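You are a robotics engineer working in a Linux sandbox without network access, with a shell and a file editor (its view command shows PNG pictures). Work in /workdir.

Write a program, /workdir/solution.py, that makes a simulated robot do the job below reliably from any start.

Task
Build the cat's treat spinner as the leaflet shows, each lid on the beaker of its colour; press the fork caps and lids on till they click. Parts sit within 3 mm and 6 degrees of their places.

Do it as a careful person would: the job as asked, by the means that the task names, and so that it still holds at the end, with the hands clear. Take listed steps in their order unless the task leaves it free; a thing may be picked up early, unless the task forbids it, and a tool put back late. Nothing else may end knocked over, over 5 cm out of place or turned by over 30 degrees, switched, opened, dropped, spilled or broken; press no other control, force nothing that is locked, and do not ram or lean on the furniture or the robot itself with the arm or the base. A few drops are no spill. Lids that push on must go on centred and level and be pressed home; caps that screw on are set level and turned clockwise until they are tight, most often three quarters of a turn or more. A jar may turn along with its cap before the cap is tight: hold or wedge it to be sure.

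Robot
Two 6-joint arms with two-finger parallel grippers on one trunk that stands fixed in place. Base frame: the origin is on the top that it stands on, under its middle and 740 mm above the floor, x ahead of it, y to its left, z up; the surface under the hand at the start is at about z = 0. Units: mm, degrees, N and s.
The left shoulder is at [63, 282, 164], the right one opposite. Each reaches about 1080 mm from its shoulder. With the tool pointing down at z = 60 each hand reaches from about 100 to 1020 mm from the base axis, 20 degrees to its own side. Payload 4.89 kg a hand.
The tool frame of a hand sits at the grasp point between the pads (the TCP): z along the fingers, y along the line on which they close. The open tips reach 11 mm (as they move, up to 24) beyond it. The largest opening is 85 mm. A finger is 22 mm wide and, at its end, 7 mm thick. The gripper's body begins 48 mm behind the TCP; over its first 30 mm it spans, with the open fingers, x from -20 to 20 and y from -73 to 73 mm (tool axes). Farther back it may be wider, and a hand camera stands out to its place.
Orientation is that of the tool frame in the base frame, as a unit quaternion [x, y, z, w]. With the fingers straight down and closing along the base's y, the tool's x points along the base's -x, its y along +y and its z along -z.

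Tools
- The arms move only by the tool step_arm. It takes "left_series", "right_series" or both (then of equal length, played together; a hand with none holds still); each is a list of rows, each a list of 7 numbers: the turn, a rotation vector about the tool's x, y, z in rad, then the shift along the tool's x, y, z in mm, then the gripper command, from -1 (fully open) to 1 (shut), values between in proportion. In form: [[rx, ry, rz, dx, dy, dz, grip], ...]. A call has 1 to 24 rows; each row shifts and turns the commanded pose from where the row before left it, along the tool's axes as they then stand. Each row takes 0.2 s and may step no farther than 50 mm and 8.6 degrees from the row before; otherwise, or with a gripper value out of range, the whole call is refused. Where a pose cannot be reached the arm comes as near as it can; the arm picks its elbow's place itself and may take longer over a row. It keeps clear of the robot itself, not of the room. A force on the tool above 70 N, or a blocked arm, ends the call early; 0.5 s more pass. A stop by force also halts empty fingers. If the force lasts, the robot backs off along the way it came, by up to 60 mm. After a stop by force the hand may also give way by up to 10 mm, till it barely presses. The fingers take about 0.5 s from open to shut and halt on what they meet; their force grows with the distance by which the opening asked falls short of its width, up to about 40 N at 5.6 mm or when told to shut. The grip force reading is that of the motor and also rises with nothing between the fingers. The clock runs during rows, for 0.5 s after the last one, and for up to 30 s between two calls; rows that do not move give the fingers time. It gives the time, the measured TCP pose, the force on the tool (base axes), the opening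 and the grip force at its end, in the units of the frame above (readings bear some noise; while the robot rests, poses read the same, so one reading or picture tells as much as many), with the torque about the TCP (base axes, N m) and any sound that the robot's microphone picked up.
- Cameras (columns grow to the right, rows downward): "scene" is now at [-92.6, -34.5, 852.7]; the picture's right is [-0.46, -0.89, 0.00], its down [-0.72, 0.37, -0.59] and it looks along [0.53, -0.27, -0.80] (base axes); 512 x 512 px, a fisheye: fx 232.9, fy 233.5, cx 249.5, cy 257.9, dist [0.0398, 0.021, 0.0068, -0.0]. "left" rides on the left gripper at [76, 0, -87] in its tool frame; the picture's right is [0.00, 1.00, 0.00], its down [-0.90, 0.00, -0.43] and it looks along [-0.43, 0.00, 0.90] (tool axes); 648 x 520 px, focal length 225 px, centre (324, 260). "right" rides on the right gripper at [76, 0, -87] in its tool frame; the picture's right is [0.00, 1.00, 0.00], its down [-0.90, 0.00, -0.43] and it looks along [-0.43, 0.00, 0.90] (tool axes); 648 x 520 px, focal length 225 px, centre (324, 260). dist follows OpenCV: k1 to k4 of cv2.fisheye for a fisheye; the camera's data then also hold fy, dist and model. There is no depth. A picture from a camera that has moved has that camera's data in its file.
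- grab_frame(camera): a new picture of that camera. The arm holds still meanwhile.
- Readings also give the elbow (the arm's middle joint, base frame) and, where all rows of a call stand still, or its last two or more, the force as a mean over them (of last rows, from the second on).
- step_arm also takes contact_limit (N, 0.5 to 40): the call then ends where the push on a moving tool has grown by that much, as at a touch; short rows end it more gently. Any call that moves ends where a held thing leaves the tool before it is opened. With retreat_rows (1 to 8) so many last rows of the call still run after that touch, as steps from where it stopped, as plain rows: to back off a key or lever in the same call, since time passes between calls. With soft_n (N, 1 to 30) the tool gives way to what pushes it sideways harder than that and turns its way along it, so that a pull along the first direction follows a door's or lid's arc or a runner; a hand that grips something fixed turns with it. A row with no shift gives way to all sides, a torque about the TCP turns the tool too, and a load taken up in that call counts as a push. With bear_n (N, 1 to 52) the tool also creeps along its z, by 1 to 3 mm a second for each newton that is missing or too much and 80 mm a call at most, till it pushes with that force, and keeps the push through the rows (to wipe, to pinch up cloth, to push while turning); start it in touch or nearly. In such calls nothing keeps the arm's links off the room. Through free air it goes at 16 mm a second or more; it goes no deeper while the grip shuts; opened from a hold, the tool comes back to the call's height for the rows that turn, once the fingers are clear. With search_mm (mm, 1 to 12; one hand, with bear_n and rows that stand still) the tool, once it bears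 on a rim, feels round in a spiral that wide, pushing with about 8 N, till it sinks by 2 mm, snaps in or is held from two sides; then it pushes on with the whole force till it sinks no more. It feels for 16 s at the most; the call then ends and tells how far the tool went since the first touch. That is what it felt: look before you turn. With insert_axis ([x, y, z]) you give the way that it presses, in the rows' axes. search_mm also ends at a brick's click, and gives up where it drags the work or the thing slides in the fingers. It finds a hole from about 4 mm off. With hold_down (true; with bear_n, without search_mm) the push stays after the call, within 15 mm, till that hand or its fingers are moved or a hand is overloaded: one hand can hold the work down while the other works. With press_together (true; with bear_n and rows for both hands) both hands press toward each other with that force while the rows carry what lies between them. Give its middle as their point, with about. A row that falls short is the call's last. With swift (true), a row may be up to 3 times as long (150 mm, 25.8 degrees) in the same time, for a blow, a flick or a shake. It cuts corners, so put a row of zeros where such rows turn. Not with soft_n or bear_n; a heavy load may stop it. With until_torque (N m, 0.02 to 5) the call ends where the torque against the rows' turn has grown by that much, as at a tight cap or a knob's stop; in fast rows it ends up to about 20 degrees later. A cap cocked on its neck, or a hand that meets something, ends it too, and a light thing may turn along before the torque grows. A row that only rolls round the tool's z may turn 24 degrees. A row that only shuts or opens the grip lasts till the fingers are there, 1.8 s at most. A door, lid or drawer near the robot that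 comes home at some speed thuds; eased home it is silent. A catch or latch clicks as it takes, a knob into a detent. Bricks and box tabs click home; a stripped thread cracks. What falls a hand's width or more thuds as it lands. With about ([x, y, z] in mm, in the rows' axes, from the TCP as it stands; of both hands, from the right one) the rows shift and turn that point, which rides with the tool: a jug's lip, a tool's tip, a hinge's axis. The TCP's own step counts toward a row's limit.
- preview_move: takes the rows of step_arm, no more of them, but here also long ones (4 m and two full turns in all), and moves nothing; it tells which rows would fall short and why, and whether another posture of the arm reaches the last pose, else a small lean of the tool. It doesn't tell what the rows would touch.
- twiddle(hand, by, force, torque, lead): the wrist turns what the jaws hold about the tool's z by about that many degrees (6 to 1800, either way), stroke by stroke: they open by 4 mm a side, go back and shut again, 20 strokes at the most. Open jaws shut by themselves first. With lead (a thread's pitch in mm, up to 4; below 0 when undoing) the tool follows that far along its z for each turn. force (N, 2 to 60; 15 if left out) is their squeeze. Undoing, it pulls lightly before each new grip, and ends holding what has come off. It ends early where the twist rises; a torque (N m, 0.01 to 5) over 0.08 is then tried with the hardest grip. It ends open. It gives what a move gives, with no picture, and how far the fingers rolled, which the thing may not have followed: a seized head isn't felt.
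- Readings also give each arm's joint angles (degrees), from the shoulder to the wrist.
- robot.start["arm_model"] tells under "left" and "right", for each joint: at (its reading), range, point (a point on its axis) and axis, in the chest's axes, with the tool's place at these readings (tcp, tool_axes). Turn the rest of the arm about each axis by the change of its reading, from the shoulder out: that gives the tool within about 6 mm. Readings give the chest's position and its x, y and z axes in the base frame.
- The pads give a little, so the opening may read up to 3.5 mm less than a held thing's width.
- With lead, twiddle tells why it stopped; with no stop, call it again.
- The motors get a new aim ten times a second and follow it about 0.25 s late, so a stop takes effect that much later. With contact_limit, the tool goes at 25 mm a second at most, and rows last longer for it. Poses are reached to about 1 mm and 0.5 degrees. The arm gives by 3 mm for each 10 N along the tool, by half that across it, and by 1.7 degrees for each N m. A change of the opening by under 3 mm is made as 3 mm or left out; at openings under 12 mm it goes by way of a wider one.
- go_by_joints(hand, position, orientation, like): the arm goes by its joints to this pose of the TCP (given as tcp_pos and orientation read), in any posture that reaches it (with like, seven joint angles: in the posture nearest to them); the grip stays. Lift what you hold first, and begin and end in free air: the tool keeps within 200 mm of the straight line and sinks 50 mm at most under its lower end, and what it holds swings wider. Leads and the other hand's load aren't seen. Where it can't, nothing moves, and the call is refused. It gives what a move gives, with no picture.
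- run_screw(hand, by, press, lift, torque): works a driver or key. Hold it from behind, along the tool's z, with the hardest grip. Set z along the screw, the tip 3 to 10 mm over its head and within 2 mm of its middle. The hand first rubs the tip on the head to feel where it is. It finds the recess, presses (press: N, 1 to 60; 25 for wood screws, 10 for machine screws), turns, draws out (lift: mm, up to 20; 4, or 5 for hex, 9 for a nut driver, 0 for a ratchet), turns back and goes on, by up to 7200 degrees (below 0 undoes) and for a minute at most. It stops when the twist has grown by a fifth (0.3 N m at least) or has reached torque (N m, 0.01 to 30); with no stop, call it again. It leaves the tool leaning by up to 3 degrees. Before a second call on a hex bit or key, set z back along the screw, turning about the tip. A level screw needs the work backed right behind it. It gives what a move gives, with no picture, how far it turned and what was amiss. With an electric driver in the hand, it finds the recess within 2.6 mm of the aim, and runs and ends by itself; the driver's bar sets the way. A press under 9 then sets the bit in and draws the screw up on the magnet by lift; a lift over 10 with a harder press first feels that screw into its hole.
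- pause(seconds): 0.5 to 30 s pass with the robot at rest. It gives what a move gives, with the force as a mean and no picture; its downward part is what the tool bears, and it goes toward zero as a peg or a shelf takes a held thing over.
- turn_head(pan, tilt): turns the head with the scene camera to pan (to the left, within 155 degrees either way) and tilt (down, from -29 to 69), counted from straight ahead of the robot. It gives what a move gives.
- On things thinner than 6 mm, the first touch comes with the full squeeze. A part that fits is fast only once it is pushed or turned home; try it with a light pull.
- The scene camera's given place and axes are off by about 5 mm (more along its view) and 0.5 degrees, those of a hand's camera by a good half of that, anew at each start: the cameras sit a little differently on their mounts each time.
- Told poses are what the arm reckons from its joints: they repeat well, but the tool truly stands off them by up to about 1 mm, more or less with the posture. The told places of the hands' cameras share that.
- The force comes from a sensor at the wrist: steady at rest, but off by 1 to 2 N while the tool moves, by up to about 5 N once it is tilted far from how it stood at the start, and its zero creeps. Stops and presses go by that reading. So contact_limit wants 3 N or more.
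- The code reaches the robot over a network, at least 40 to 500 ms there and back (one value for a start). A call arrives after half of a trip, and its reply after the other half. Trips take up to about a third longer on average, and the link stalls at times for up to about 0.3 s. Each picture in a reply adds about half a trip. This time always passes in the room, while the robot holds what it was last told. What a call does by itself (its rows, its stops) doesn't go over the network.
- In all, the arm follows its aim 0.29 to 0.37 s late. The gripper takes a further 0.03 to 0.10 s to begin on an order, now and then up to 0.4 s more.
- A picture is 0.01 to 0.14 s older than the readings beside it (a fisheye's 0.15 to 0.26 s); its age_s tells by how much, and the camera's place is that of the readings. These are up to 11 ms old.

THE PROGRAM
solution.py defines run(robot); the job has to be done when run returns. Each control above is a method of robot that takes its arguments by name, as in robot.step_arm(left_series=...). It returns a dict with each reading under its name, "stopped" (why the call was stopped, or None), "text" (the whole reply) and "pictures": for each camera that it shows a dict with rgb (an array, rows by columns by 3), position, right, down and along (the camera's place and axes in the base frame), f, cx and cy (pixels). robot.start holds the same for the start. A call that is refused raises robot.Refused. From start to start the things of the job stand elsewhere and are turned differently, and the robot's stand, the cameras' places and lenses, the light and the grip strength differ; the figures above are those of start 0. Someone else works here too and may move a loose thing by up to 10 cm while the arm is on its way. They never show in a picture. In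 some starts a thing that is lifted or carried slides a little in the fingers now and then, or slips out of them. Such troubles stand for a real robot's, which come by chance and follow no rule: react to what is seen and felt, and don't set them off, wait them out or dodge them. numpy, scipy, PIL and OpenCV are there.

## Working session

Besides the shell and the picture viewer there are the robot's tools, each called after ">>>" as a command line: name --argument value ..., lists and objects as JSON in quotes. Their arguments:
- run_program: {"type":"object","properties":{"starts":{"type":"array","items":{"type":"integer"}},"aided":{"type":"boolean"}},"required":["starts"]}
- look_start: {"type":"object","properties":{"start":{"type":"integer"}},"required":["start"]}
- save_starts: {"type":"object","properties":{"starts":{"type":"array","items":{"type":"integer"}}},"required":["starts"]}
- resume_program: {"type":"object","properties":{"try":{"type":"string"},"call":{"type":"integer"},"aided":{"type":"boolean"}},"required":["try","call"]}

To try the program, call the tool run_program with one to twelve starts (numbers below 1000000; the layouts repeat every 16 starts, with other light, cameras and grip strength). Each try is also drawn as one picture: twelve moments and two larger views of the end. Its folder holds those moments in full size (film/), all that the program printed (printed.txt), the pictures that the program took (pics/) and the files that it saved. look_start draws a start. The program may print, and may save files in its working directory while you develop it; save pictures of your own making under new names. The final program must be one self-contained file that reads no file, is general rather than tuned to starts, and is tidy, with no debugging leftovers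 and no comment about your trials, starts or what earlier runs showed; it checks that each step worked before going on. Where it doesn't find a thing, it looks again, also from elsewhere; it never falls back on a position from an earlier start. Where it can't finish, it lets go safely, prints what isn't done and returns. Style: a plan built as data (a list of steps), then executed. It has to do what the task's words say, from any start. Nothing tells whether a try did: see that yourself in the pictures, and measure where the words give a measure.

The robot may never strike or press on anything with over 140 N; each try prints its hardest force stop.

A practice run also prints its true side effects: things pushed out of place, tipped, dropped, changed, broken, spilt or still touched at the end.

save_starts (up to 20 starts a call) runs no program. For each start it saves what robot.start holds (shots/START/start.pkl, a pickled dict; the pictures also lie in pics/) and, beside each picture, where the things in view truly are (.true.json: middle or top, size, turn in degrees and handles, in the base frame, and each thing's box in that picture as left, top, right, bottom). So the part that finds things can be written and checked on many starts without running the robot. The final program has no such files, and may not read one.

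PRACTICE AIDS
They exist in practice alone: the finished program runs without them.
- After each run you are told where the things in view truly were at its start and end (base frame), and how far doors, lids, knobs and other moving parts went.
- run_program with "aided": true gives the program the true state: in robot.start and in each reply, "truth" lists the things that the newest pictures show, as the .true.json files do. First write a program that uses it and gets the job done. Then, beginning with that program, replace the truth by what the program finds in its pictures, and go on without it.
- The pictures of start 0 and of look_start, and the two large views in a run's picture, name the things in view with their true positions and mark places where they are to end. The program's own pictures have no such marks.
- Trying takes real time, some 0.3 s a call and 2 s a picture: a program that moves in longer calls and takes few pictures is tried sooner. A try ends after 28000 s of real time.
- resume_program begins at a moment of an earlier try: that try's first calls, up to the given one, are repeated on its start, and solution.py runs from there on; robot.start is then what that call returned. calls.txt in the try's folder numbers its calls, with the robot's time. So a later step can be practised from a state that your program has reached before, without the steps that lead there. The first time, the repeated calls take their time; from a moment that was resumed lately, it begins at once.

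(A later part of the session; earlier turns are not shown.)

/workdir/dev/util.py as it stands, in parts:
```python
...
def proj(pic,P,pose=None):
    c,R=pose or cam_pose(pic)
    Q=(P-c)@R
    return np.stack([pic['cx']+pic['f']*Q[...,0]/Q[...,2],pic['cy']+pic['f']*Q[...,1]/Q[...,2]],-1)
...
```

```bash
cd /workdir && cat dev/src/00_head.py dev/src/10_geometry.py dev/src/20_arm.py dev/src/50_rig.py dev/build.py
```

```text
"""Build the cat's treat spinner: trough, uprights, beakers, fork caps and lids go onto its base.

Lengths are in mm, angles in degrees, and poses are 4 x 4 matrices in the robot's base frame.
"""
import itertools
from collections import namedtuple

import cv2
import numpy as np
from scipy.ndimage import map_coordinates
from scipy.spatial.transform import Rotation

HANDS = ("left", "right")
OTHER = {"left": "right", "right": "left"}


class Trouble(Exception):
    """A step did not go as planned."""
# ---------------------------------------------------------------- geometry

UP = np.array([0.0, 0.0, 1.0])


def frame(rotation, position):
    pose = np.eye(4)
    pose[:3, :3], pose[:3, 3] = rotation, position
    return pose


def shift(x=0.0, y=0.0, z=0.0):
    return frame(np.eye(3), (x, y, z))


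def turn(axis, degrees):
    return frame(Rotation.from_euler(axis, degrees, degrees=True).as_matrix(), 0.0)


def flat(x, y, yaw, z=0.0):
    return shift(x, y, z) @ turn("z", yaw)


def twist(vector):
    """The pose given by a shift and a rotation vector in degrees."""
    return frame(Rotation.from_rotvec(np.radians(vector[3:6])).as_matrix(), vector[:3])


def untwist(pose):
    return np.r_[pose[:3, 3], Rotation.from_matrix(pose[:3, :3]).as_rotvec(degrees=True)]


def inverse(pose):
    return frame(pose[:3, :3].T, -pose[:3, :3].T @ pose[:3, 3])


def apply(pose, points):
    """Points through one pose, or through each of a stack of poses."""
    points = np.asarray(points, float)
    moved = points @ np.swapaxes(pose[..., :3, :3], -1, -2)
    return moved + (pose[..., None, :3, 3] if points.ndim > 1 else pose[..., :3, 3])


def blend(first, last, share):
    """The pose that lies this share of the way from one pose to another."""
    return first @ twist(share * untwist(inverse(first) @ last))


def yaw_of(pose):
    return np.degrees(np.arctan2(pose[1, 0], pose[0, 0]))


def angle_between(a, b):
    return np.degrees(np.arccos(np.clip(unit(a) @ unit(b), -1, 1)))


def unit(vectors):
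    return vectors / np.maximum(np.linalg.norm(vectors, axis=-1, keepdims=True), 1e-9)


def dot(a, b):
    return (a * b).sum(-1)


DOWN = turn("y", 180)


def tool_pose(x, y, z, yaw=0.0, pitch=0.0):
    """Fingers down; the camera trails along the yaw, and the pitch swings the tips forward."""
    return flat(x, y, yaw, z) @ turn("y", -pitch) @ DOWN


Block = namedtuple("Block", "pose half rounding")


def block_distance(points, block):
    """Signed distance to a box whose upright edges are rounded."""
    local = np.abs((points - block.pose[:3, 3]) @ block.pose[:3, :3]) - block.half
    side = local[..., :2] + block.rounding
    across = (np.linalg.norm(np.maximum(side, 0), axis=-1) + np.minimum(side.max(-1), 0)
              - block.rounding)
    along = local[..., 2]
    outside = np.hypot(np.maximum(across, 0), np.maximum(along, 0))
    return outside + np.minimum(np.maximum(across, along), 0)


def segment_distance(points, start, end):
    span = end - start
    share = np.clip(dot(points - start, span) / np.maximum(dot(span, span), 1e-9), 0, 1)
    return np.linalg.norm(points - start - share[..., None] * span, axis=-1)
# ---------------------------------------------------------------- the robot's shape

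MIRROR = {"left": np.array([1.0, -1.0, 1.0]), "right": np.ones(3)}
SHOULDER = np.array([60.0, -420.0, 164.0])
UPPER_ARM, FOREARM, WRIST_SIDEWAYS, WRIST_FORWARD, WRIST_TO_TCP = 425.0, 392.0, 134.0, 100.0, 242.0
JOINT_LOW = np.radians([-150, -88, 14, -60, 20, -168])
JOINT_HIGH = np.radians([150, 100, 160, 265, 160, 168])
LINK_RADIUS = dict(foot=75, column=60, housing=60, upper=50, elbow=55, forearm=38,
                   wrist1=40, wrist2=40, wrist3=40)
LINK_BALLS = dict(housing=5, upper=9, elbow=4, forearm=10, wrist1=4, wrist2=4, wrist3=3)
# The room that the robot keeps between an arm's hand or wrist and the links nearer its foot.
HAND_MARGIN = dict(foot=22, column=26, housing=28, upper=18, forearm=12)
WRIST_MARGIN = dict(column=42, housing=44, upper=42)
ARM_MARGIN = 38
MAST = [(np.array([10.0, 0, 0]), np.array([-208.0, 0, 860]), 44.0),
        (np.array([-12.0, 0, 0]), np.array([-12.0, 0, 65]), 58.0)]
FULL_OPENING = 85.0
PAD_HALF = 11.0


def tip_reach(opening):
    """How far the finger tips stand beyond the TCP."""
    return np.sqrt(57.0 ** 2 - (opening / 2 - 6.0) ** 2) - 33.0


def hand_balls(opening):
    """The gripper and its camera as rows of x, y, z and radius in the tool frame."""
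    tip, half = tip_reach(opening), opening / 2
    balls = [(0, 0, z, 42) for z in (-100, -125, -150)] + [(78, 0, -95, 25), (50, 0, -112, 25)]
    balls += [(0, y, -68, 22) for y in (-52, -26, 0, 26, 52)]
    for side in (-1, 1):
        balls += [(x, side * (half + 3.5), tip - 3.5, 3.5) for x in (-8, 0, 8)]
        balls += [(x, side * (half + 5), tip - 13, 5.5) for x in (-6, 6)]
        balls += [(x, side * (half + 9), tip - 26, 9) for x in (-4, 4)]
        balls += [(x, side * (half + 13), tip - 46, 14) for x in (-5, 5)]
        balls += [(0, side * 36, -90, 27)]
    return np.array(balls, float)


def joints_for(hand, poses):
    """The elbow-up joint angles (rad) for a stack of tool poses; NaN where there are none."""
    poses, mirror = np.asarray(poses), MIRROR[hand]
    x, z = poses[:, :3, 0] * mirror, poses[:, :3, 2] * mirror
    wrist = poses[:, :3, 3] * mirror - SHOULDER - WRIST_TO_TCP * z
    with np.errstate(invalid="ignore"):
        pan = (np.arctan2(wrist[:, 1], wrist[:, 0])
               - np.arcsin(WRIST_SIDEWAYS / np.hypot(wrist[:, 0], wrist[:, 1])))
        ahead = np.c_[np.cos(pan), np.sin(pan), 0 * pan]
        inward = np.cross(UP, ahead)
        axis = unit(np.cross(z, inward))
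        joint = wrist - WRIST_FORWARD * axis
        out, high = dot(joint, ahead), joint[:, 2]
        elbow = np.arccos((out ** 2 + high ** 2 - UPPER_ARM ** 2 - FOREARM ** 2)
                          / (2 * UPPER_ARM * FOREARM))
        lift = np.arctan2(out, high) - np.arctan2(FOREARM * np.sin(elbow),
                                                  UPPER_ARM + FOREARM * np.cos(elbow))
        nod = lift + elbow - np.arctan2(-axis[:, 2], dot(axis, ahead))
        swing = np.arccos(dot(z, inward))
        roll = np.arctan2(dot(np.cross(-axis, x), z), dot(-axis, x))
    return np.c_[pan, lift, elbow, nod, swing, roll]


def skeleton(hand, joints):
    """For a stack of joint angles: the tool poses, and the two ends of each link."""
    pan, lift, elbow, nod, swing, roll = np.asarray(joints).T[..., None]
    ahead = np.c_[np.cos(pan), np.sin(pan), 0 * pan]
    inward, up = np.cross(UP, ahead), UP + 0 * pan
    bend = UPPER_ARM * (np.sin(lift) * ahead + np.cos(lift) * up)
    end = bend + FOREARM * (np.sin(lift + elbow) * ahead + np.cos(lift + elbow) * up)
    axis = np.cos(lift + elbow - nod) * ahead - np.sin(lift + elbow - nod) * up
    z = np.cos(swing) * inward + np.sin(swing) * np.cross(inward, axis)
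    x = -np.cos(roll) * axis - np.sin(roll) * np.cross(z, axis)
    side = end + WRIST_SIDEWAYS * inward
    wrist = side + WRIST_FORWARD * axis
    links = dict(foot=(-164 * up, -130 * up), column=(-100 * up, 20 * up),
                 housing=(38 * inward, 158 * inward), upper=(138 * inward, 138 * inward + bend),
                 elbow=(bend + 27 * inward, bend + 147 * inward),
                 forearm=(bend + 7 * inward, end + 7 * inward), wrist1=(end - 6 * inward, side),
                 wrist2=(side - 10 * axis, wrist + 10 * axis), wrist3=(wrist - 20 * z, wrist + 60 * z))
    mirror = MIRROR[hand]
    poses = np.tile(np.eye(4), (len(pan), 1, 1))
    poses[:, :3, 0], poses[:, :3, 2] = x * mirror, z * mirror
    poses[:, :3, 1] = np.cross(z * mirror, x * mirror)
    poses[:, :3, 3] = (wrist + WRIST_TO_TCP * z + SHOULDER) * mirror
    return poses, {name: [(p + SHOULDER) * mirror for p in ends] for name, ends in links.items()}


def link_balls(links, names):
    """Centres and radii of balls that fill the named links."""
    centres = [links[n][0] + share * (links[n][1] - links[n][0])
               for n in names for share in np.linspace(0, 1, LINK_BALLS[n])]
    radii = [LINK_RADIUS[n] for n in names for _ in range(LINK_BALLS[n])]
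    return np.stack(centres, 1), np.array(radii, float)


def arm_capsules(hand, pose, opening):
    """One arm with its hand, as (start, end, radius) capsules."""
    links = skeleton(hand, joints_for(hand, [pose]))[1]
    capsules = [(a[0], b[0], LINK_RADIUS[name]) for name, (a, b) in links.items()]
    half = opening / 2 + 10
    parts = [((0, 0, -150), (0, 0, -100), 42), ((0, -52, -68), (0, 52, -68), 24),
             ((50, 0, -112), (78, 0, -95), 25)]
    parts += [((0, y, -45), (0, y, 10), 16) for y in (-half, half)]
    return capsules + [(apply(pose, a), apply(pose, b), radius) for a, b, radius in parts]


class Space:
    """What one arm has to keep clear of, given its opening and the load in its fingers."""

    def __init__(self, hand, opening, blocks, capsules, load=None):
        self.hand, self.blocks, self.capsules = hand, blocks, capsules
        self.balls = hand_balls(opening)
        self.load = np.zeros((0, 4)) if load is None else load

    def clearance(self, joints):
        """For each posture: the room left to the robot itself, and to the things round it."""
        joints = np.atleast_2d(joints)
        allowed = ((joints > JOINT_LOW) & (joints < JOINT_HIGH)).all(1)
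        own, things = np.full((2, len(joints)), -99.0)
        if not allowed.any():
            return own, things
        poses, links = skeleton(self.hand, joints[allowed])
        carried = np.vstack([self.balls, self.load])
        tool = apply(poses, carried[:, :3]), carried[:, 3]
        wrist = link_balls(links, ("wrist1", "wrist2", "wrist3"))
        arm = link_balls(links, ("housing", "upper", "elbow", "forearm"))
        centres = np.concatenate([tool[0], wrist[0], arm[0]], 1)
        radii = np.concatenate([tool[1], wrist[1], arm[1]])
        gaps = [segment_distance(centres, a, b) - radii - r for a, b, r in self.capsules]
        for (points, sizes), margins in ((tool, HAND_MARGIN), (wrist, WRIST_MARGIN)):
            gaps += [segment_distance(points, links[n][0][:, None], links[n][1][:, None])
                     - sizes - LINK_RADIUS[n] - margin for n, margin in margins.items()]
        own[allowed] = np.concatenate(gaps, 1).min(1)
        gaps = [centres[..., 2] - radii] + [block_distance(centres, b) - radii for b in self.blocks]
        things[allowed] = np.concatenate(gaps, 1).min(1)
        return own, things

    def room(self, poses, margin=0.0):
        """For each tool pose: by how much it is clear, keeping this margin to things."""
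        own, things = self.clearance(joints_for(self.hand, poses))
        return np.minimum(own, things - margin)

    def route(self, first, last, margin=18.0):
        """Tool poses along a clear way between two poses, straight in the joints; or None."""
        start, goal = joints_for(self.hand, [first, last])
        own, things = self.clearance([start, goal])
        if min(own[1], things[1]) < 0:
            return None
        least = min(own[0] - 1, 0)
        margins = np.minimum(things - 1, margin)

        def line(a, b):
            count = int(np.ceil(np.abs((b - a) * [4, 4, 3, 2, 2, 1]).max() / 0.1)) + 1
            return np.linspace(a, b, count + 1)

        def clear(a, b):
            joints = line(a, b)
            tcp = skeleton(self.hand, joints)[0][:, :3, 3]
            away = [np.linalg.norm(tcp - end[:3, 3], axis=1) for end in (first, last)]
            wanted = np.minimum(margin, np.minimum(margins[0] + 0.1 * away[0],
                                                   margins[1] + 0.1 * away[1]))
            gaps = self.clearance(joints)
            return (gaps[0] >= least).all() and (gaps[1] >= wanted).all()

        stops = self._stops(first, last, start, goal, margin)
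        for way in self._ways(start, goal, stops, clear):
            joints = np.vstack([line(a, b)[1:] for a, b in zip(way, way[1:])])
            return list(skeleton(self.hand, joints)[0][:-1]) + [last]
        return None

    def _stops(self, first, last, start, goal, margin):
        """Clear postures through which a way may lead, the shortest detours first."""
        rng = np.random.default_rng(0)
        poses = [shift(z=rise) @ end for end in (first, last) for rise in (30, 70, 120, 180)]
        for _ in range(160):
            place = first[:3, 3] + rng.random() * (last - first)[:3, 3] + rng.normal(0, 120, 3)
            poses.append(tool_pose(place[0], place[1], rng.uniform(260, 450)))
        stops = joints_for(self.hand, poses)
        stops[8:, 5] = start[5] + rng.uniform(-0.1, 1.1, len(stops) - 8) * (goal[5] - start[5])
        own, things = self.clearance(stops)
        stops = stops[(own > 0) & (things > margin)]
        weights = np.array([4, 4, 3, 2, 2, 1])
        detour = sum(np.linalg.norm((stops - end) * weights, axis=1) for end in (start, goal))
        return stops[np.argsort(detour)][:50]

    @staticmethod
    def _ways(start, goal, stops, clear):
        """Clear ways through no, one or two stops."""
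        if clear(start, goal):
            yield [start, goal]
        after_start, before_goal = [], []
        for stop in stops:
            leaves, arrives = clear(start, stop), clear(stop, goal)
            if leaves and arrives:
                yield [start, stop, goal]
            after_start += [stop] * int(leaves)
            before_goal += [stop] * int(arrives)
        for a, b in itertools.product(after_start[:12], before_goal[:12]):
            if clear(a, b):
                yield [start, a, b, goal]
# ---------------------------------------------------------------- moving the arms

ROW_MM, ROW_DEGREES, CALL_ROWS = 48.0, 8.3, 24


class Rig:
    """The robot, with what was last asked of each arm and what it last read."""

    def __init__(self, robot):
        self.robot, self.reply = robot, robot.start
        self.asked = {hand: self.pose(hand) for hand in HANDS}
        self.opening = {hand: FULL_OPENING for hand in HANDS}

    def pose(self, hand):
        rotation = Rotation.from_quat(self.reply[hand + "_orientation"]).as_matrix()
        return frame(rotation, self.reply[hand + "_tcp_pos"])

    def width(self, hand):
        return self.reply[hand + "_grip_width"]

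    def rows(self, hand, poses):
        grip = float(np.clip(1 - 2 * self.opening[hand] / FULL_OPENING, -1, 1))
        steps = [untwist(inverse(a) @ b) for a, b in zip([self.asked[hand]] + poses, poses)]
        return [np.radians(s[3:]).tolist() + s[:3].tolist() + [grip] for s in steps]

    def step(self, hand, poses, **options):
        """One call of step_arm; True if it ran to its end."""
        self.reply = self.robot.step_arm(**{hand + "_series": self.rows(hand, poses)}, **options)
        whole = not (self.reply["stopped"] or "out of reach" in self.reply["text"])
        free = whole and "bear_n" not in options
        self.asked[hand] = blend(poses[-1], self.pose(hand), 0.2) if free else self.pose(hand)
        return whole

    def follow(self, hand, way, pace=ROW_MM, **options):
        """Move through these poses in rows of at most pace mm; True if the hand got there."""
        poses = self._paced([self.asked[hand]] + list(way), pace)
        return all(self.step(hand, poses[i:i + CALL_ROWS], **options)
                   for i in range(0, len(poses), CALL_ROWS))

    @staticmethod
    def _paced(way, pace):
        steps = np.array([untwist(inverse(a) @ b) for a, b in zip(way, way[1:])])
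        cost = np.maximum(np.linalg.norm(steps[:, :3], axis=1) / pace,
                          np.linalg.norm(steps[:, 3:], axis=1) / ROW_DEGREES) + 1e-6
        marks = np.linspace(0, cost.sum(), int(np.ceil(cost.sum())) + 1)[1:-1]
        places = np.interp(marks, np.r_[0, np.cumsum(cost)], np.arange(len(way)))
        return [blend(way[int(p)], way[int(p) + 1], p % 1) for p in places] + [way[-1]]

    def reachable(self, hand, way):
        """Whether the robot itself finds this way within its reach."""
        way = list(way)
        way = way[::-1][::int(np.ceil(len(way) / CALL_ROWS))][::-1]
        reply = self.robot.preview_move(**{hand + "_series": self.rows(hand, way)})
        return "fall short" not in reply["text"]

    def grip(self, hand, opening):
        self.opening[hand] = float(np.clip(opening, 0, FULL_OPENING))
        self.step(hand, [self.asked[hand]])
        return self.width(hand)

    def picture(self, camera):
        return self.robot.grab_frame(camera=camera)["pictures"][camera]
import sys,glob
parts=[open(f).read().rstrip('\n') for f in sorted(glob.glob('/workdir/dev/src/*.py'))]
open('/workdir/dev/lib.py','w').write('\n\n\n'.join(parts)+'\n')
parts+=[open(f).read().rstrip('\n') for f in sys.argv[1:]]
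open('/workdir/solution.py','w').write('\n\n\n'.join(parts)+'\n')
```

```bash
cd /workdir && cat dev/x_survey.py dev/util.py dev/ba0.py && ls shots/0 shots/0/pics && python3 -c "
import pickle
log,truth=pickle.load(open('runs/009_start0/log.pkl','rb'))
for e in log: print(e['cam'],e['name'],e['pic']['position'], list(e['pic'].keys()))
for t in truth: print(t)
"
```

```text
import pickle,time
def run(robot):
    rig=Rig(robot); log=[]; truth={}
    def note(r):
        for t in r.get('truth',[]):
            if not any(t['name']==k[0] and abs(t['centre'][0]-k[1])+abs(t['centre'][1]-k[2])<6 for k in truth): truth[(t['name'],*t['centre'])]=t
    def shot(c,name):
        r=robot.grab_frame(camera=c); note(r)
        log.append(dict(cam=c,name=name,pic=r['pictures'][c],poses={h:rig.pose(h) for h in HANDS},opening=dict(rig.opening)))
    blocks=[Block(shift(600,0,0),np.array([200,900,275.]),0)]
    def go(h,T):
        caps=MAST+[(a,b,r+ARM_MARGIN) for a,b,r in arm_capsules(OTHER[h],rig.pose(OTHER[h]),85)]
        t=time.time(); way=Space(h,85,blocks,caps).route(rig.asked[h],T)
        if way is None: print('no way',h,T[:3,3]); return False
        if not rig.follow(h,way): print('FAIL',h,T[:3,3],rig.reply['text'][:300]); return False
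        return True
    note(robot.start); t0=time.time()
    for h in HANDS:
        T=rig.asked[h].copy(); T[2,3]=380; rig.follow(h,[T])
    park={h:tool_pose(420,286*-MIRROR[h][1],400) for h in HANDS}
    for h in sorted(HANDS,key=lambda h:-abs(rig.pose(h)[1,3])): go(h,park[h])
    robot.turn_head(pan=0,tilt=69); shot('scene','park')
    for h in HANDS:
        s=-MIRROR[h][1]
        for x,y,z,yaw,pitch in [(480,286,330,0,-10),(300,286,330,0,-25),(280,60,330,0,-20),(480,20,330,0,-10)]:
            if go(h,tool_pose(x,y*s,z,yaw*s,pitch)): shot(h,'survey')
        if h=='right': shot('scene','mid')
        B=[t for t in truth.values() if 'base' in t['name']][0]; B=flat(*B['centre'][:2],B['yaw'])
        for roll,dx,z in [(-120,-40,290),(-40,40,290),(40,-40,290),(120,40,290)]:
            c=apply(B,[dx,10,0]); q=joints_for(h,[tool_pose(c[0],c[1],z)])[0]; q[5]=np.radians(roll)
            T=skeleton(h,[q])[0][0]; T=T@shift(-60,0,0)
            if go(h,T): shot(h,'cal')
        go(h,park[h])
    print('real',time.time()-t0,len(truth))
    pickle.dump((log,list(truth.values())),open('log.pkl','wb'))
import numpy as np, cv2, pickle
from scipy.spatial.transform import Rotation as Rot
np.set_printoptions(suppress=True,linewidth=200)
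def cam_pose(pic): return np.array(pic['position']),np.c_[pic['right'],pic['down'],pic['along']]
def proj(pic,P,pose=None):
    c,R=pose or cam_pose(pic)
    Q=(P-c)@R
    return np.stack([pic['cx']+pic['f']*Q[...,0]/Q[...,2],pic['cy']+pic['f']*Q[...,1]/Q[...,2]],-1)
def rectify(pic,o,ex,ey,w,h,s,pose=None):
    u,v=np.meshgrid((np.arange(int(w*s))+.5)/s-w/2,(np.arange(int(h*s))+.5)/s-h/2)
    P=np.array(o)+u[...,None]*np.array(ex)-v[...,None]*np.array(ey)
    q=proj(pic,P,pose).astype(np.float32)
    return cv2.remap(pic['rgb'][:,:,::-1],q[...,0],q[...,1],cv2.INTER_CUBIC)
def rz(d): return Rot.from_euler('z',d,degrees=True).as_matrix()
import sys; sys.path.insert(0,'dev')
from util import *
from scipy.optimize import least_squares
from scipy.ndimage import map_coordinates, gaussian_filter
L=[l for l in pickle.load(open('runs/005_start0/log.pkl','rb')) if l[0]=='cal']
M0=Rot.from_rotvec([-20.03,-20.0,88.36],degrees=True).as_matrix()
a=np.radians(25.5); M0=np.array([[0,-np.cos(a),-np.sin(a)],[1,0,0],[0,-np.sin(a),np.cos(a)]])
print(Rot.from_matrix(M0).as_rotvec(degrees=True))
T0=np.array([76.5,0,-86.6])
def rect(cx,cy,w,h,step,sign):
    P=[];N=[]
    for s in (-1,1):
        for t in np.arange(-(h/2-3),h/2-2.9,step): P.append([cx+s*w/2,cy+t]);N.append([s*sign,0])
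        for t in np.arange(-(w/2-3),w/2-2.9,step): P.append([cx+t,cy+s*h/2]);N.append([0,s*sign])
    return np.array(P),np.array(N,float)
base=[rect(x*86,30,18.6,30.6,3,1) for x in (-1.5,-.5,.5,1.5)]+[rect(0,-45,201,51,9,1),rect(0,0,320,170,14,-1)]
def model(g):
    out=[]
    for i,(P,N) in enumerate(base):
        P=P.copy()
        if i<4: P+=[(i-1.5)*g[0],g[1]]; P+=N*[g[2],g[3]]
        elif i==4: P+=[0,g[4]]; P+=N*[g[5],g[6]]
        out.append(P)
    P=np.vstack(out); return np.c_[P,np.full(len(P),27.)]
N=np.vstack([b[1] for b in base]); N=np.c_[N,0*N[:,0]]
def toolpose(l,src):
    h=l[1]
    if src=='cam':
        c,R=cam_pose(l[2]); Rt=R@M0.T; return c-Rt@T0,Rt
    if src=='cmd': return l[4][h]
    if src=='tcp': return np.array(l[3][h+'_tcp_pos']),Rot.from_quat(l[3][h+'_orientation']).as_matrix()
def campose(l,src,e):
    p,R=toolpose(l,src)
    return p+R@(T0+e[:3]),R@M0@Rot.from_rotvec(e[3:6],degrees=True).as_matrix()
def project(c,R,P,k):
    Q=(P-c)@R; q=Q[:,:2]/Q[:,2:]
    return np.array([324,260])+(225.4+k[0])*q*(1+k[1]*(q**2).sum(1,keepdims=True))
def world(x,P): return P@rz(x[2]).T+[x[0],x[1],0]
def measure(l,c,R,x,g,k,rad):
    im=gaussian_filter(l[2]['rgb'].astype(float).mean(2),0.6)
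    P=model(g); u=project(c,R,world(x,P),k); T=np.cross(N,[0,0,1.])
    t=project(c,R,world(x,P+T*.1),k)-u; n=np.c_[-t[:,1],t[:,0]]; n/=np.linalg.norm(n,axis=1)[:,None]
    n*=np.sign(((project(c,R,world(x,P+N*.1),k)-u)*n).sum(1))[:,None]
    s=np.arange(-rad,rad+.01,.25)
    pts=u[:,None]+s[None,:,None]*n[:,None]
    f=lambda d: map_coordinates(im,[pts[...,1]+d*n[:,None,1],pts[...,0]+d*n[:,None,0]],order=1)
    G=f(.75)-f(-.75); j=G.argmax(1); i=np.arange(len(j)); jj=np.clip(j,2,len(s)-3)
    a,b,cc=G[i,jj-2],G[i,jj],G[i,jj+2]; d=s[jj]+.5*.5*(a-cc)/np.minimum(a-2*b+cc,-1e-6)
    ok=(j==jj)&(b>6)&(u[:,0]>8)&(u[:,0]<640)&(u[:,1]>8)&(u[:,1]<285)
    return ok,u+d[:,None]*n,n
for h in ('right','left'):
  LL=[l for l in L if l[1]==h]
  # per view free pose to get correspondences
  obs=[];free=[]
  for l in LL:
    e=np.zeros(6); x=np.array([291,-66,-89.]); g=np.zeros(7);k=np.zeros(2)
    for rad in (7,5,3,2):
        ok,m,n=measure(l,*campose(l,'cam',e),x,g,k,rad)
        fun=lambda e: np.r_[((project(*campose(l,'cam',e),world(x,model(g)),k)-m)*n).sum(1)[ok],e*.02]
        r=least_squares(fun,e,loss='soft_l1',f_scale=.3); e=r.x
    obs.append((ok,m,n)); free.append(e); print(h,ok.sum(),e.round(2),np.median(abs(r.fun)).round(3))
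  def fun(v):
    g=v[:7];k=v[7:9];b=v[9]
    return np.concatenate([((project(*campose(l,'cam',v[10+6*i:16+6*i]),world(x,model(g)),k)-m)*n).sum(1)[ok]+b for i,(l,(ok,m,n)) in enumerate(zip(LL,obs))])
  r=least_squares(fun,np.r_[np.zeros(10),np.ravel(free)],loss='soft_l1',f_scale=.2,max_nfev=30)
  print('free',r.x[:10].round(4),np.median(abs(r.fun)))
  g=r.x[:7];k=r.x[7:9];b=r.x[9]
  poses=[campose(l,'cam',r.x[10+6*i:16+6*i]) for i,l in enumerate(LL)]
  for src in ('cam','cmd','tcp'):
    def f2(v):
        out=[]
        for l,(c,R) in zip(LL,poses):
            c2,R2=campose(l,src,v[:6]); W=rz(v[8]); c1=(c-[291,-66,0])@W.T+[291+v[6],-66+v[7],0]
            out.append(np.r_[c2-c1,3*Rot.from_matrix(R2@(W@R).T).as_rotvec(degrees=True)])
        return np.ravel(out)
    r=least_squares(f2,np.zeros(9)); E=r.fun.reshape(-1,6)/[1,1,1,3,3,3]
    print(src,r.x.round(2),'rms',E.std(0).round(3))
    if src=='cam': print(E.round(2))
shots/0:
pics
start.pkl

shots/0/pics:
000_left.json
000_left.png
000_left.true.json
000_right.json
000_right.png
000_right.true.json
000_scene.json
000_scene.png
000_scene.true.json
scene park [-102.7    0.   835. ] ['position', 'right', 'down', 'along', 'f', 'cx', 'cy', 'fy', 'dist', 'model', 'age_s', 'rgb']
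left survey [420.4 286.4 428.2] ['position', 'right', 'down', 'along', 'f', 'cx', 'cy', 'age_s', 'rgb']
left survey [268.4 286.5 440.5] ['position', 'right', 'down', 'along', 'f', 'cx', 'cy', 'age_s', 'rgb']
left survey [238.9  60.1 436.7] ['position', 'right', 'down', 'along', 'f', 'cx', 'cy', 'age_s', 'rgb']
left survey [421.1  20.4 428.2] ['position', 'right', 'down', 'along', 'f', 'cx', 'cy', 'age_s', 'rgb']
left cal [317.3 -21.8 376.6] ['position', 'right', 'down', 'along', 'f', 'cx', 'cy', 'age_s', 'rgb']
left cal [303.  -88.2 376.2] ['position', 'right', 'down', 'along', 'f', 'cx', 'cy', 'age_s', 'rgb']
left cal [285.  -23.8 376.9] ['position', 'right', 'down', 'along', 'f', 'cx', 'cy', 'age_s', 'rgb']
left cal [ 296.2 -120.3  376.5] ['position', 'right', 'down', 'along', 'f', 'cx', 'cy', 'age_s', 'rgb']
right survey [ 418.5 -285.2  429.2] ['position', 'right', 'down', 'along', 'f', 'cx', 'cy', 'age_s', 'rgb']
right survey [ 266.7 -286.1  441.7] ['position', 'right', 'down', 'along', 'f', 'cx', 'cy', 'age_s', 'rgb']
right survey [236.6 -60.1 437.8] ['position', 'right', 'down', 'along', 'f', 'cx', 'cy', 'age_s', 'rgb']
right survey [419.5 -20.2 428.8] ['position', 'right', 'down', 'along', 'f', 'cx', 'cy', 'age_s', 'rgb']
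scene mid [-102.7    0.   835. ] ['position', 'right', 'down', 'along', 'f', 'cx', 'cy', 'fy', 'dist', 'model', 'age_s', 'rgb']
right cal [314.2 -30.3 377.6] ['position', 'right', 'down', 'along', 'f', 'cx', 'cy', 'age_s', 'rgb']
right cal [ 295.4 -121.8  376.8] ['position', 'right', 'down', 'along', 'f', 'cx', 'cy', 'age_s', 'rgb']
right cal [283.6 -25.8 377.3] ['position', 'right', 'down', 'along', 'f', 'cx', 'cy', 'age_s', 'rgb']
right cal [299.5 -89.5 377.1] ['position', 'right', 'down', 'along', 'f', 'cx', 'cy', 'age_s', 'rgb']
{'name': 'spinner base', 'centre': [291.0, -66.0, 14.0], 'size': [320.0, 170.0, 27.0], 'yaw': -89.0, 'tilt': 0, 'foot_top_z': [0.0, 27.0]}
{'name': 'treat trough', 'centre': [119.0, 198.0, 11.0], 'size': [200.0, 50.0, 22.0], 'yaw': -25.0, 'tilt': 0, 'foot_top_z': [0.0, 22.0]}
{'name': 'upright', 'centre': [418.0, 67.0, 57.0], 'size': [18.0, 30.0, 113.0], 'yaw': 41.0, 'tilt': 0, 'foot_top_z': [0.0, 113.0]}
{'name': 'upright', 'centre': [138.0, 38.0, 57.0], 'size': [18.0, 30.0, 113.0], 'yaw': 168.0, 'tilt': 0, 'foot_top_z': [0.0, 113.0]}
{'name': 'upright', 'centre': [288.0, 281.0, 57.0], 'size': [18.0, 30.0, 113.0], 'yaw': -159.0, 'tilt': 0, 'foot_top_z': [0.0, 113.0]}
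{'name': 'upright', 'centre': [412.0, 353.0, 57.0], 'size': [18.0, 30.0, 113.0], 'yaw': -90.0, 'tilt': 0, 'foot_top_z': [0.0, 113.0]}
{'name': 'red beaker', 'centre': [479.0, -146.0, 40.0], 'size': [83.0, 50.0, 80.0], 'yaw': -104.0, 'tilt': 0, 'foot_top_z': [0.0, 80.0]}
{'name': 'yellow beaker', 'centre': [410.0, -460.0, 40.0], 'size': [83.0, 50.0, 80.0], 'yaw': -51.0, 'tilt': 0, 'foot_top_z': [0.0, 80.0]}
{'name': 'blue beaker', 'centre': [345.0, -327.0, 40.0], 'size': [83.0, 50.0, 80.0], 'yaw': -115.0, 'tilt': 0, 'foot_top_z': [0.0, 80.0]}
{'name': 'fork cap', 'centre': [448.0, 203.0, 9.0], 'size': [24.0, 37.0, 17.0], 'yaw': -128.0, 'tilt': 0, 'foot_top_z': [0.0, 17.0]}
{'name': 'fork cap', 'centre': [354.0, 194.0, 9.0], 'size': [24.0, 37.0, 17.0], 'yaw': 160.0, 'tilt': 0, 'foot_top_z': [0.0, 17.0]}
{'name': 'fork cap', 'centre': [645.0, 190.0, 9.0], 'size': [24.0, 37.0, 17.0], 'yaw': -85.0, 'tilt': 0, 'foot_top_z': [0.0, 17.0]}
{'name': 'fork cap', 'centre': [313.0, 334.0, 9.0], 'size': [24.0, 37.0, 17.0], 'yaw': 164.0, 'tilt': 0, 'foot_top_z': [0.0, 17.0]}
{'name': 'red lid', 'centre': [440.0, -269.0, 8.0], 'size': [57.0, 57.0, 16.0], 'yaw': 72.0, 'tilt': 0, 'foot_top_z': [0.0, 16.0]}
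{'name': 'leaflet', 'centre': [644.0, -100.0, 133.0], 'size': [420.0, 193.0, 265.0], 'yaw': -90.0, 'tilt': 0, 'foot_top_z': [0.0, 265.0]}
{'name': 'blue lid', 'centre': [219.0, -389.0, 8.0], 'size': [57.0, 57.0, 16.0], 'yaw': -44.0, 'tilt': 0, 'foot_top_z': [0.0, 16.0]}
{'name': 'yellow lid', 'centre': [149.0, -287.0, 8.0], 'size': [57.0, 57.0, 16.0], 'yaw': 90.0, 'tilt': 0, 'foot_top_z': [0.0, 16.0]}
```

View /workdir/start0/pics/000_scene.png

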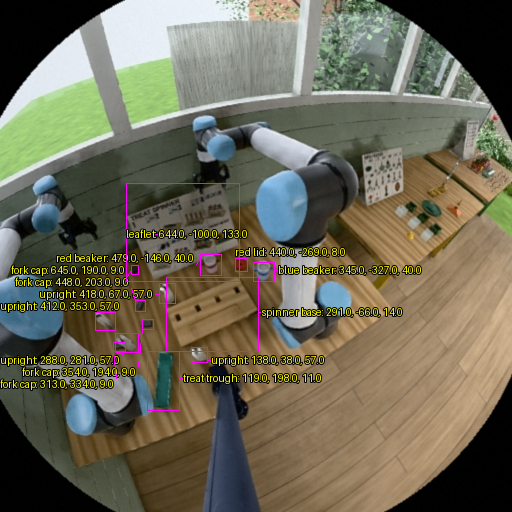

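```bash
cd /workdir && cat > dev/sheet.py <<'E'
import sys,pickle,cv2,numpy as np
def sheet(ims,cols,out,scale=1):
    h=max(i.shape[0] for i in ims); w=max(i.shape[1] for i in ims)
    rows=(len(ims)+cols-1)//cols; S=np.zeros((rows*h,cols*w,3),np.uint8)
    for k,i in enumerate(ims): S[k//cols*h:k//cols*h+i.shape[0],k%cols*w:k%cols*w+i.shape[1]]=i
    if scale!=1: S=cv2.resize(S,None,fx=scale,fy=scale,interpolation=cv2.INTER_AREA if scale<1 else cv2.INTER_CUBIC)
    cv2.imwrite(out,S[:,:,::-1])
if __name__=='__main__':
    log,truth=pickle.load(open(sys.argv[1]+'/log.pkl','rb'))
    sheet([e['pic']['rgb'][:400] for e in log if e['name']=='survey'],2,'view/s.png')
E
python3 dev/sheet.py runs/009_start0
```

```text
(no output)
```

View /workdir/view/s.png

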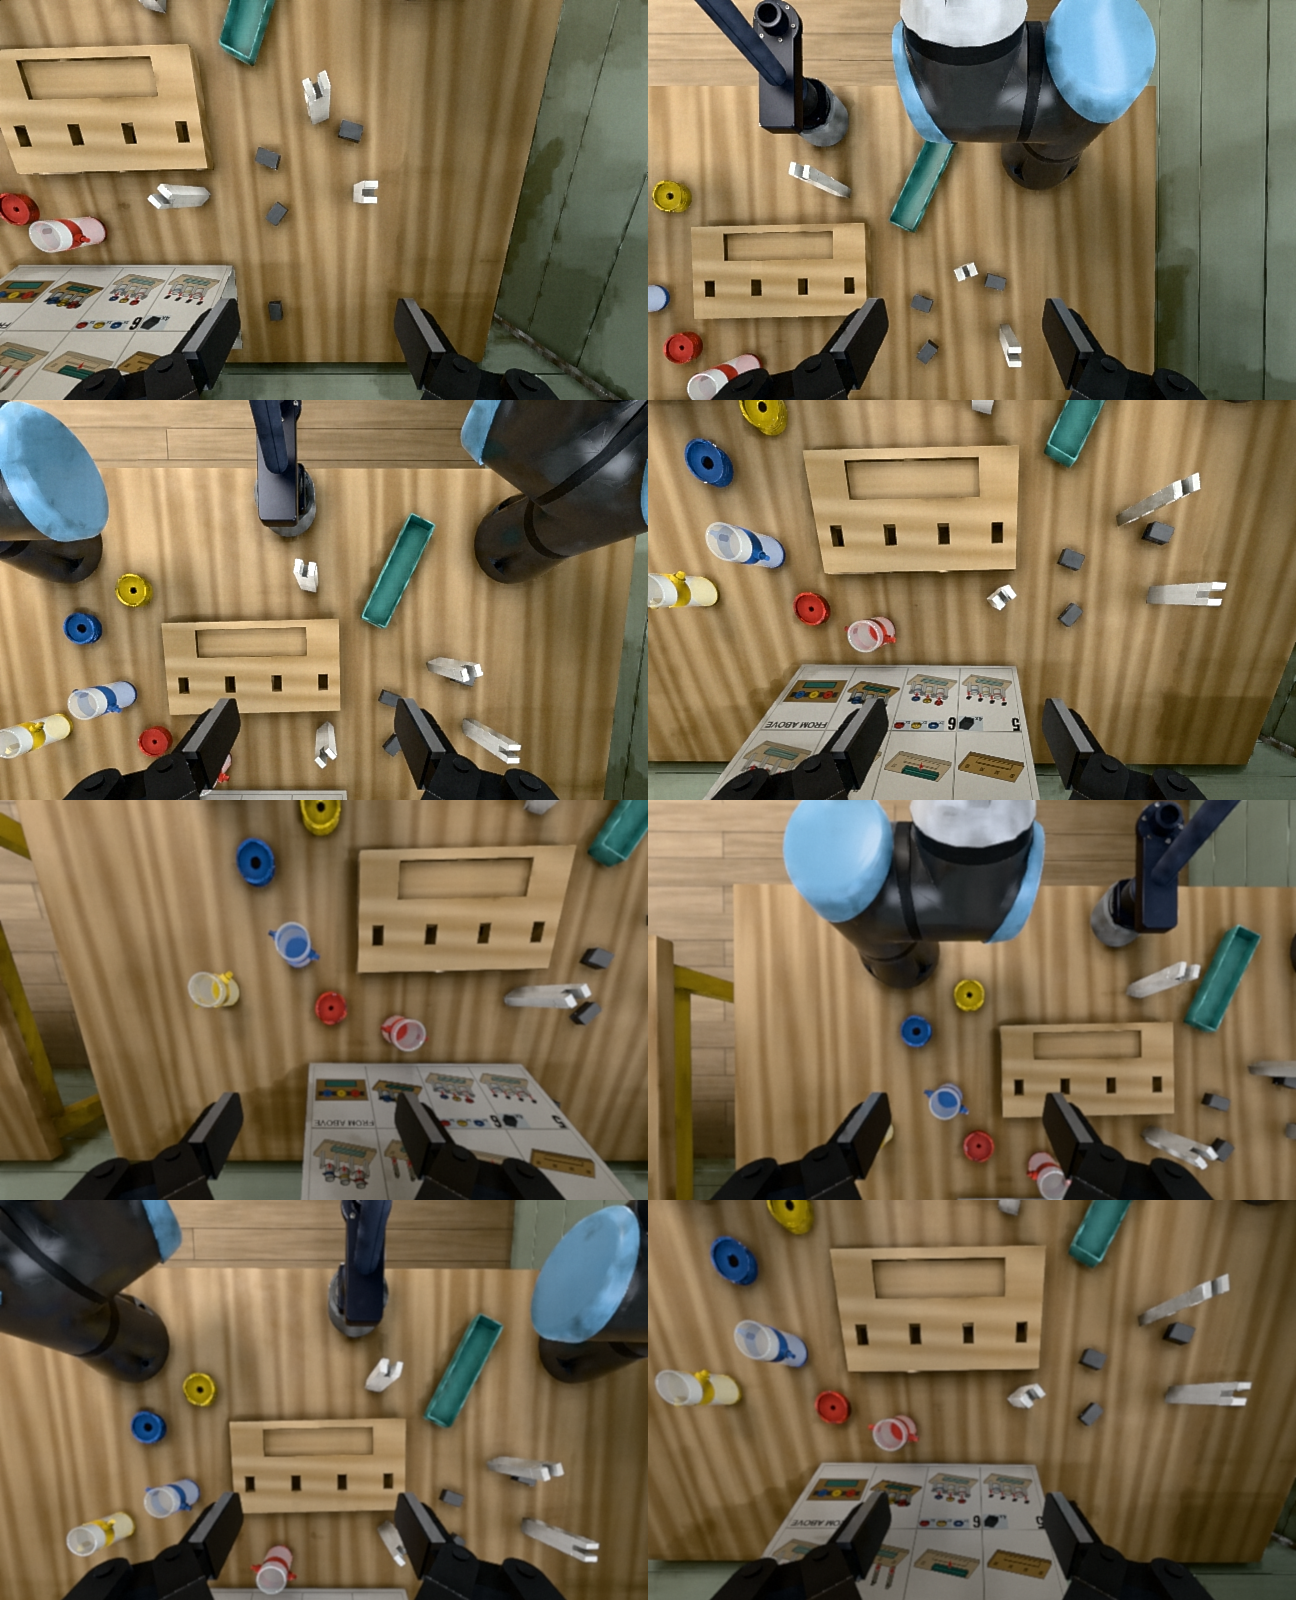

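```bash
cd /workdir && python3 - <<'E'
import pickle,cv2,numpy as np,sys
sys.path.insert(0,'dev')
from sheet import sheet
for r in ('003','006','007'):
    L=pickle.load(open(f'runs/{r}_start0/log.pkl','rb'))
    print(r,[(i,l[0],l[1]) for i,l in enumerate(L)])
L=pickle.load(open('runs/003_start0/log.pkl','rb'))
L7=pickle.load(open('runs/007_start0/log.pkl','rb'))
sheet([l[2]['rgb'][:400] for l in L if l[2] is not None][:12],3,'view/s.png',0.8)
cv2.imwrite('view/t.png',cv2.resize(L7[0][2]['rgb'][:380,130:520,::-1],None,fx=3,fy=3,interpolation=cv2.INTER_CUBIC))
E
```

```text
003 [(0, 'leaf', 'right'), (1, 'leaf', 'right'), (2, 'leaf', 'right'), (3, 'leaf', 'right'), (4, 'leaf', 'right'), (5, 'leaf', 'right'), (6, 'leaf', 'right'), (7, 'leaf', 'right'), (8, 'base', 'right'), (9, 'base', 'right'), (10, 'base', 'right'), (11, 'beaker', 'right'), (12, 'beaker', 'right'), (13, 'lid', 'right'), (14, 'lid', 'right'), (15, 'upright', 'left'), (16, 'upright', 'left'), (17, 'upright', 'left'), (18, 'cap', 'left'), (19, 'cap', 'left'), (20, 'trough', 'left')]
006 [(0, 'x', 'right'), (1, 'x', 'right'), (2, 'x', 'right'), (3, 'x', 'right'), (4, 'x', 'right'), (5, 'x', 'right'), (6, 'x', 'right'), (7, 'x', 'right'), (8, 'x', 'right'), (9, 'x', 'right'), (10, 'x', 'right'), (11, 'x', 'right'), (12, 'x', 'right'), (13, 'x', 'right'), (14, 'x', 'right'), (15, 'x', 'right'), (16, 'x', 'right'), (17, 'x', 'right'), (18, 'x', 'right'), (19, 'trough', 'left'), (20, 'trough', 'left'), (21, 'trough', 'left'), (22, 'trough', 'left'), (23, 'trough', 'left'), (24, 'trough', 'left'), (25, 'up', 'left'), (26, 'up', 'left'), (27, 'up', 'left'), (28, 'up', 'left'), (29, 'up', 'left'), (30, 'up', 'left')]
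007 [(0, 'beaker', 'right'), (1, 'beaker', 'right'), (2, 'upright', 'left'), (3, 'upright', 'left'), (4, 'upright', 'left'), (5, 'upright', 'left'), (6, 'trough', 'left'), (7, 'trough', 'left'), (8, 'trough', 'left'), (9, 'trough', 'left'), (10, 'trough', 'left'), (11, 'trough', 'left'), (12, 'up', 'left'), (13, 'up', 'left'), (14, 'up', 'left'), (15, 'up', 'left'), (16, 'up', 'left'), (17, 'up', 'left'), (18, 'up', 'left'), (19, 'up', 'left'), (20, 'up', 'left'), (21, 'up', 'left'), (22, 'up', 'left'), (23, 'up', 'left'), (24, 'up', 'left'), (25, 'up', 'left'), (26, 'up', 'left'), (27, 'up', 'left')]
```

View /workdir/view/t.png

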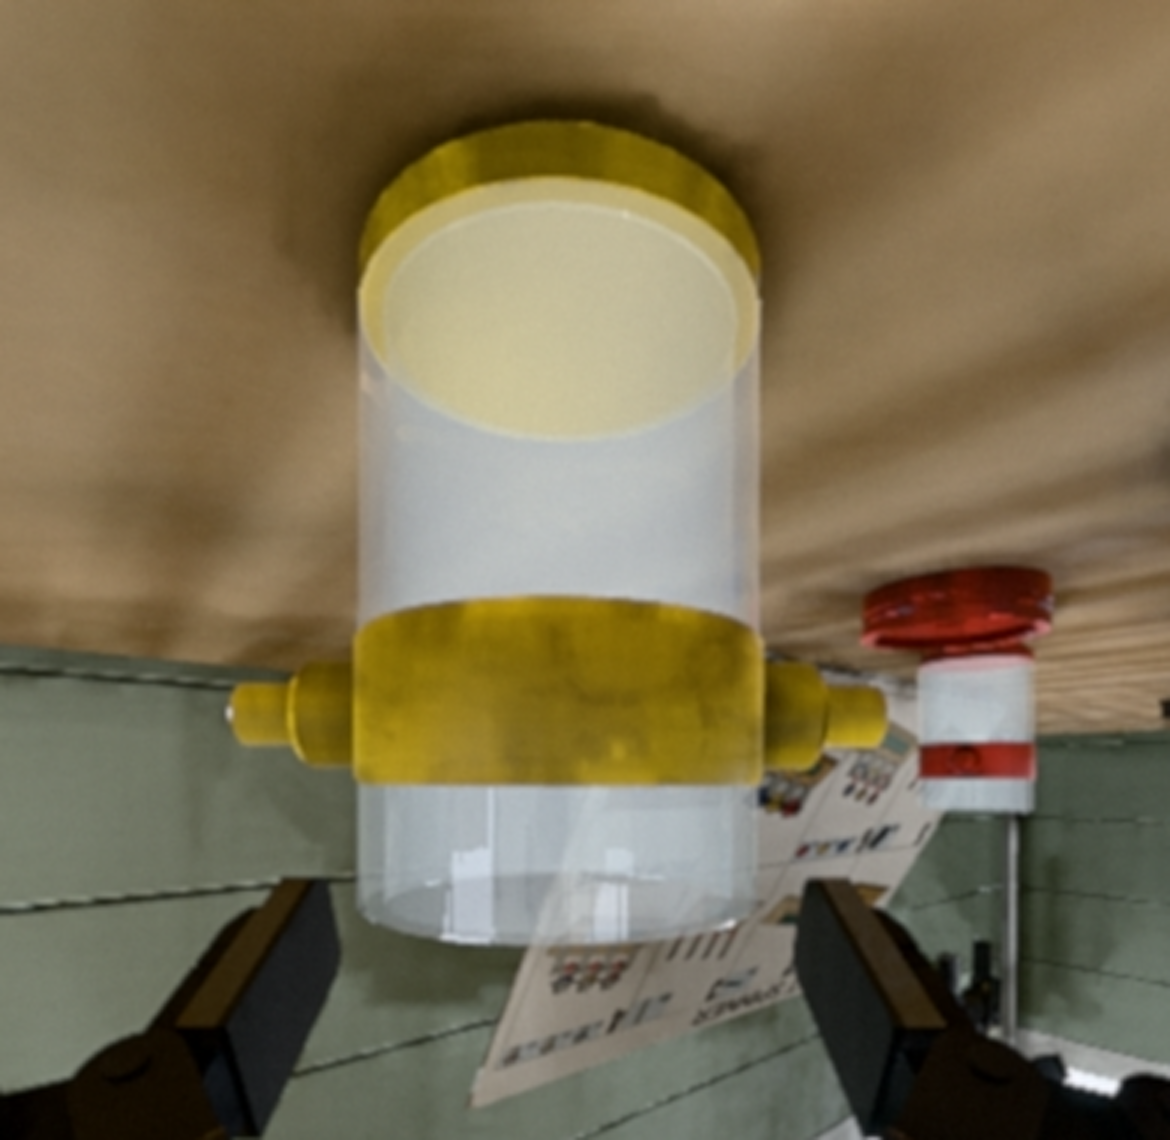

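View /workdir/view/s.png

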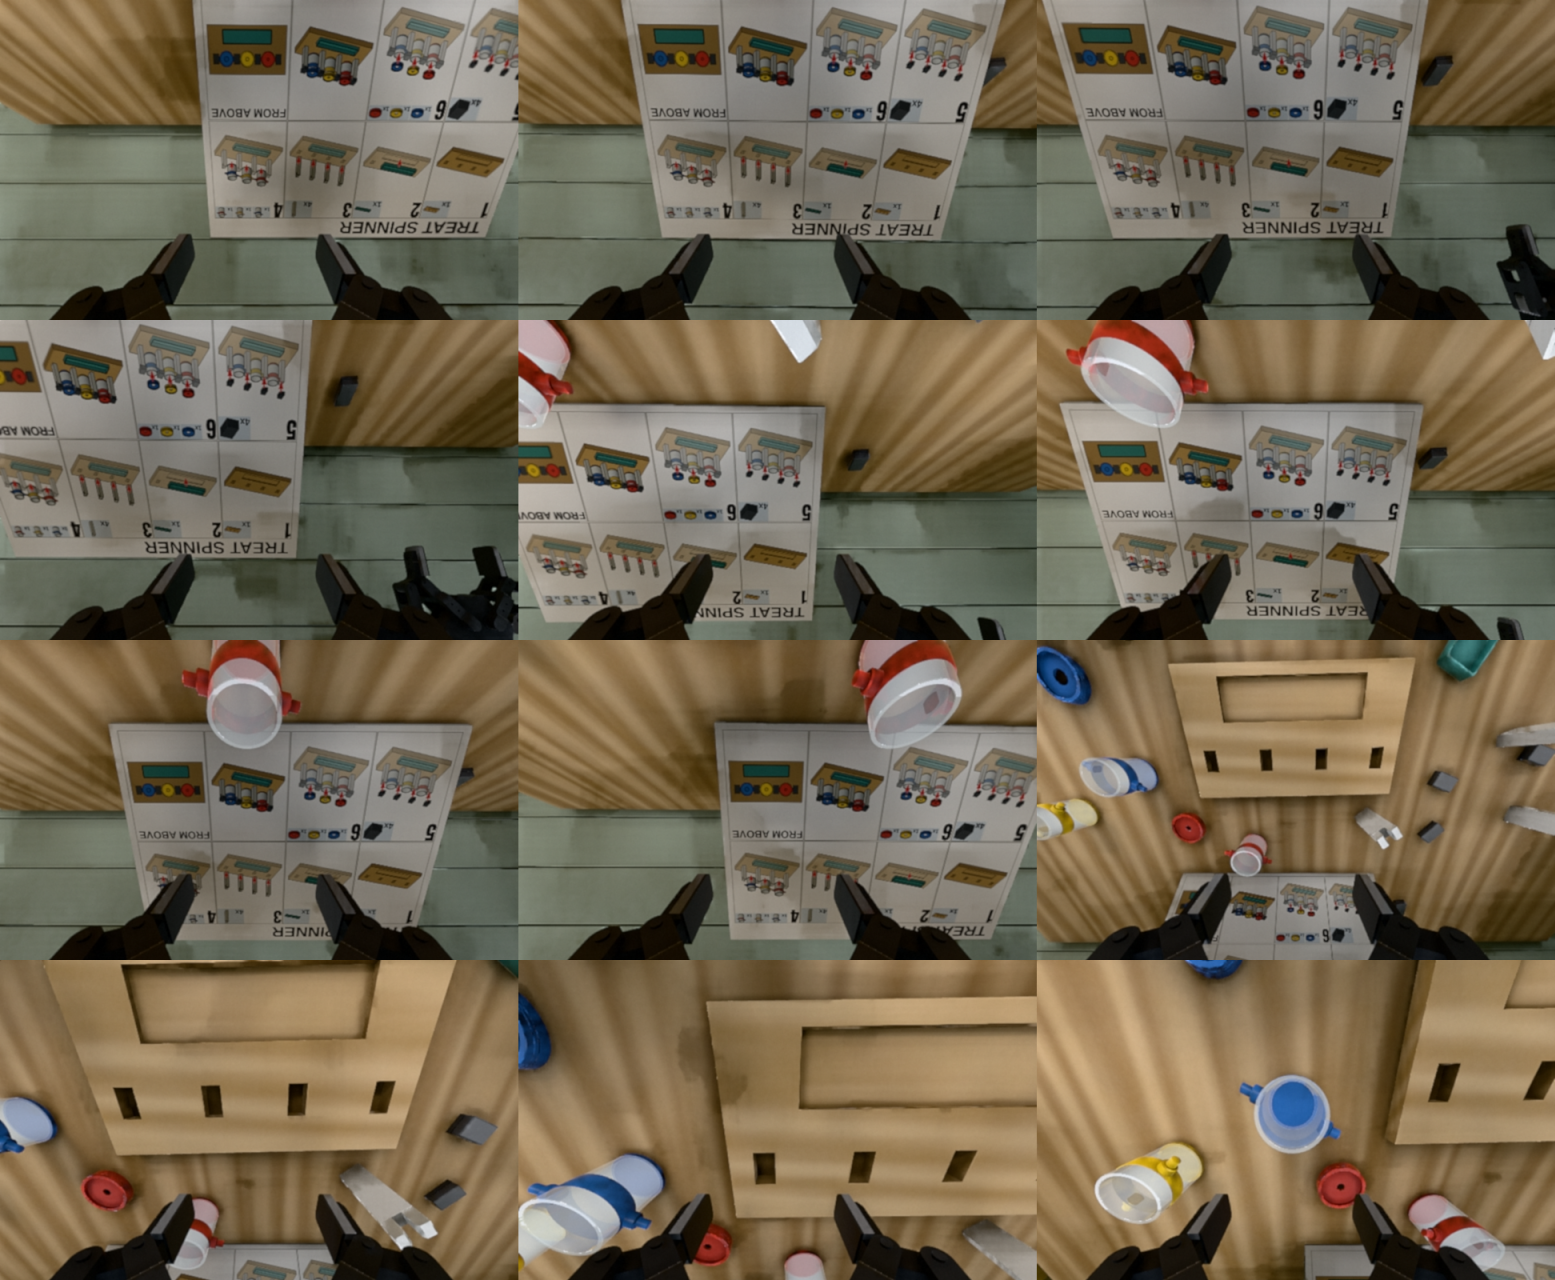

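```bash
cd /workdir && python3 - <<'E'
import pickle,cv2,numpy as np,sys
sys.path.insert(0,'dev')
from sheet import sheet
from util import proj
L=pickle.load(open('runs/003_start0/log.pkl','rb'))
L7=pickle.load(open('runs/007_start0/log.pkl','rb'))
def crop(pic,P,r,size=400):
    u,v=proj(pic,np.array(P,float)); M=np.array([[size/2/r,0,size/2-u*size/2/r],[0,size/2/r,size/2-v*size/2/r]])
    im=cv2.warpAffine(pic['rgb'],M,(size,size),flags=cv2.INTER_CUBIC)
    return np.clip((im/255.)**.7*255,0,255).astype(np.uint8)
ims=[crop(L[13][2],[440,-269,8],55),crop(L[14][2],[440,-269,8],55),crop(L7[0][2],[440,-269,8],40),crop(L[5][2],[590,-140,80],45),
 crop(L[18][2],[448,203,8],40),crop(L[19][2],[448,203,8],40),crop(L[15][2],[418,67,90],70),crop(L[16][2],[418,67,90],70),crop(L7[2][2],[412,353,90],80),crop(L7[3][2],[412,353,90],80),crop(L[20][2],[119,198,11],130),crop(L7[1][2],[410,-460,50],90)]
sheet(ims,4,'view/s.png')
E
```

```text
(no output)
```

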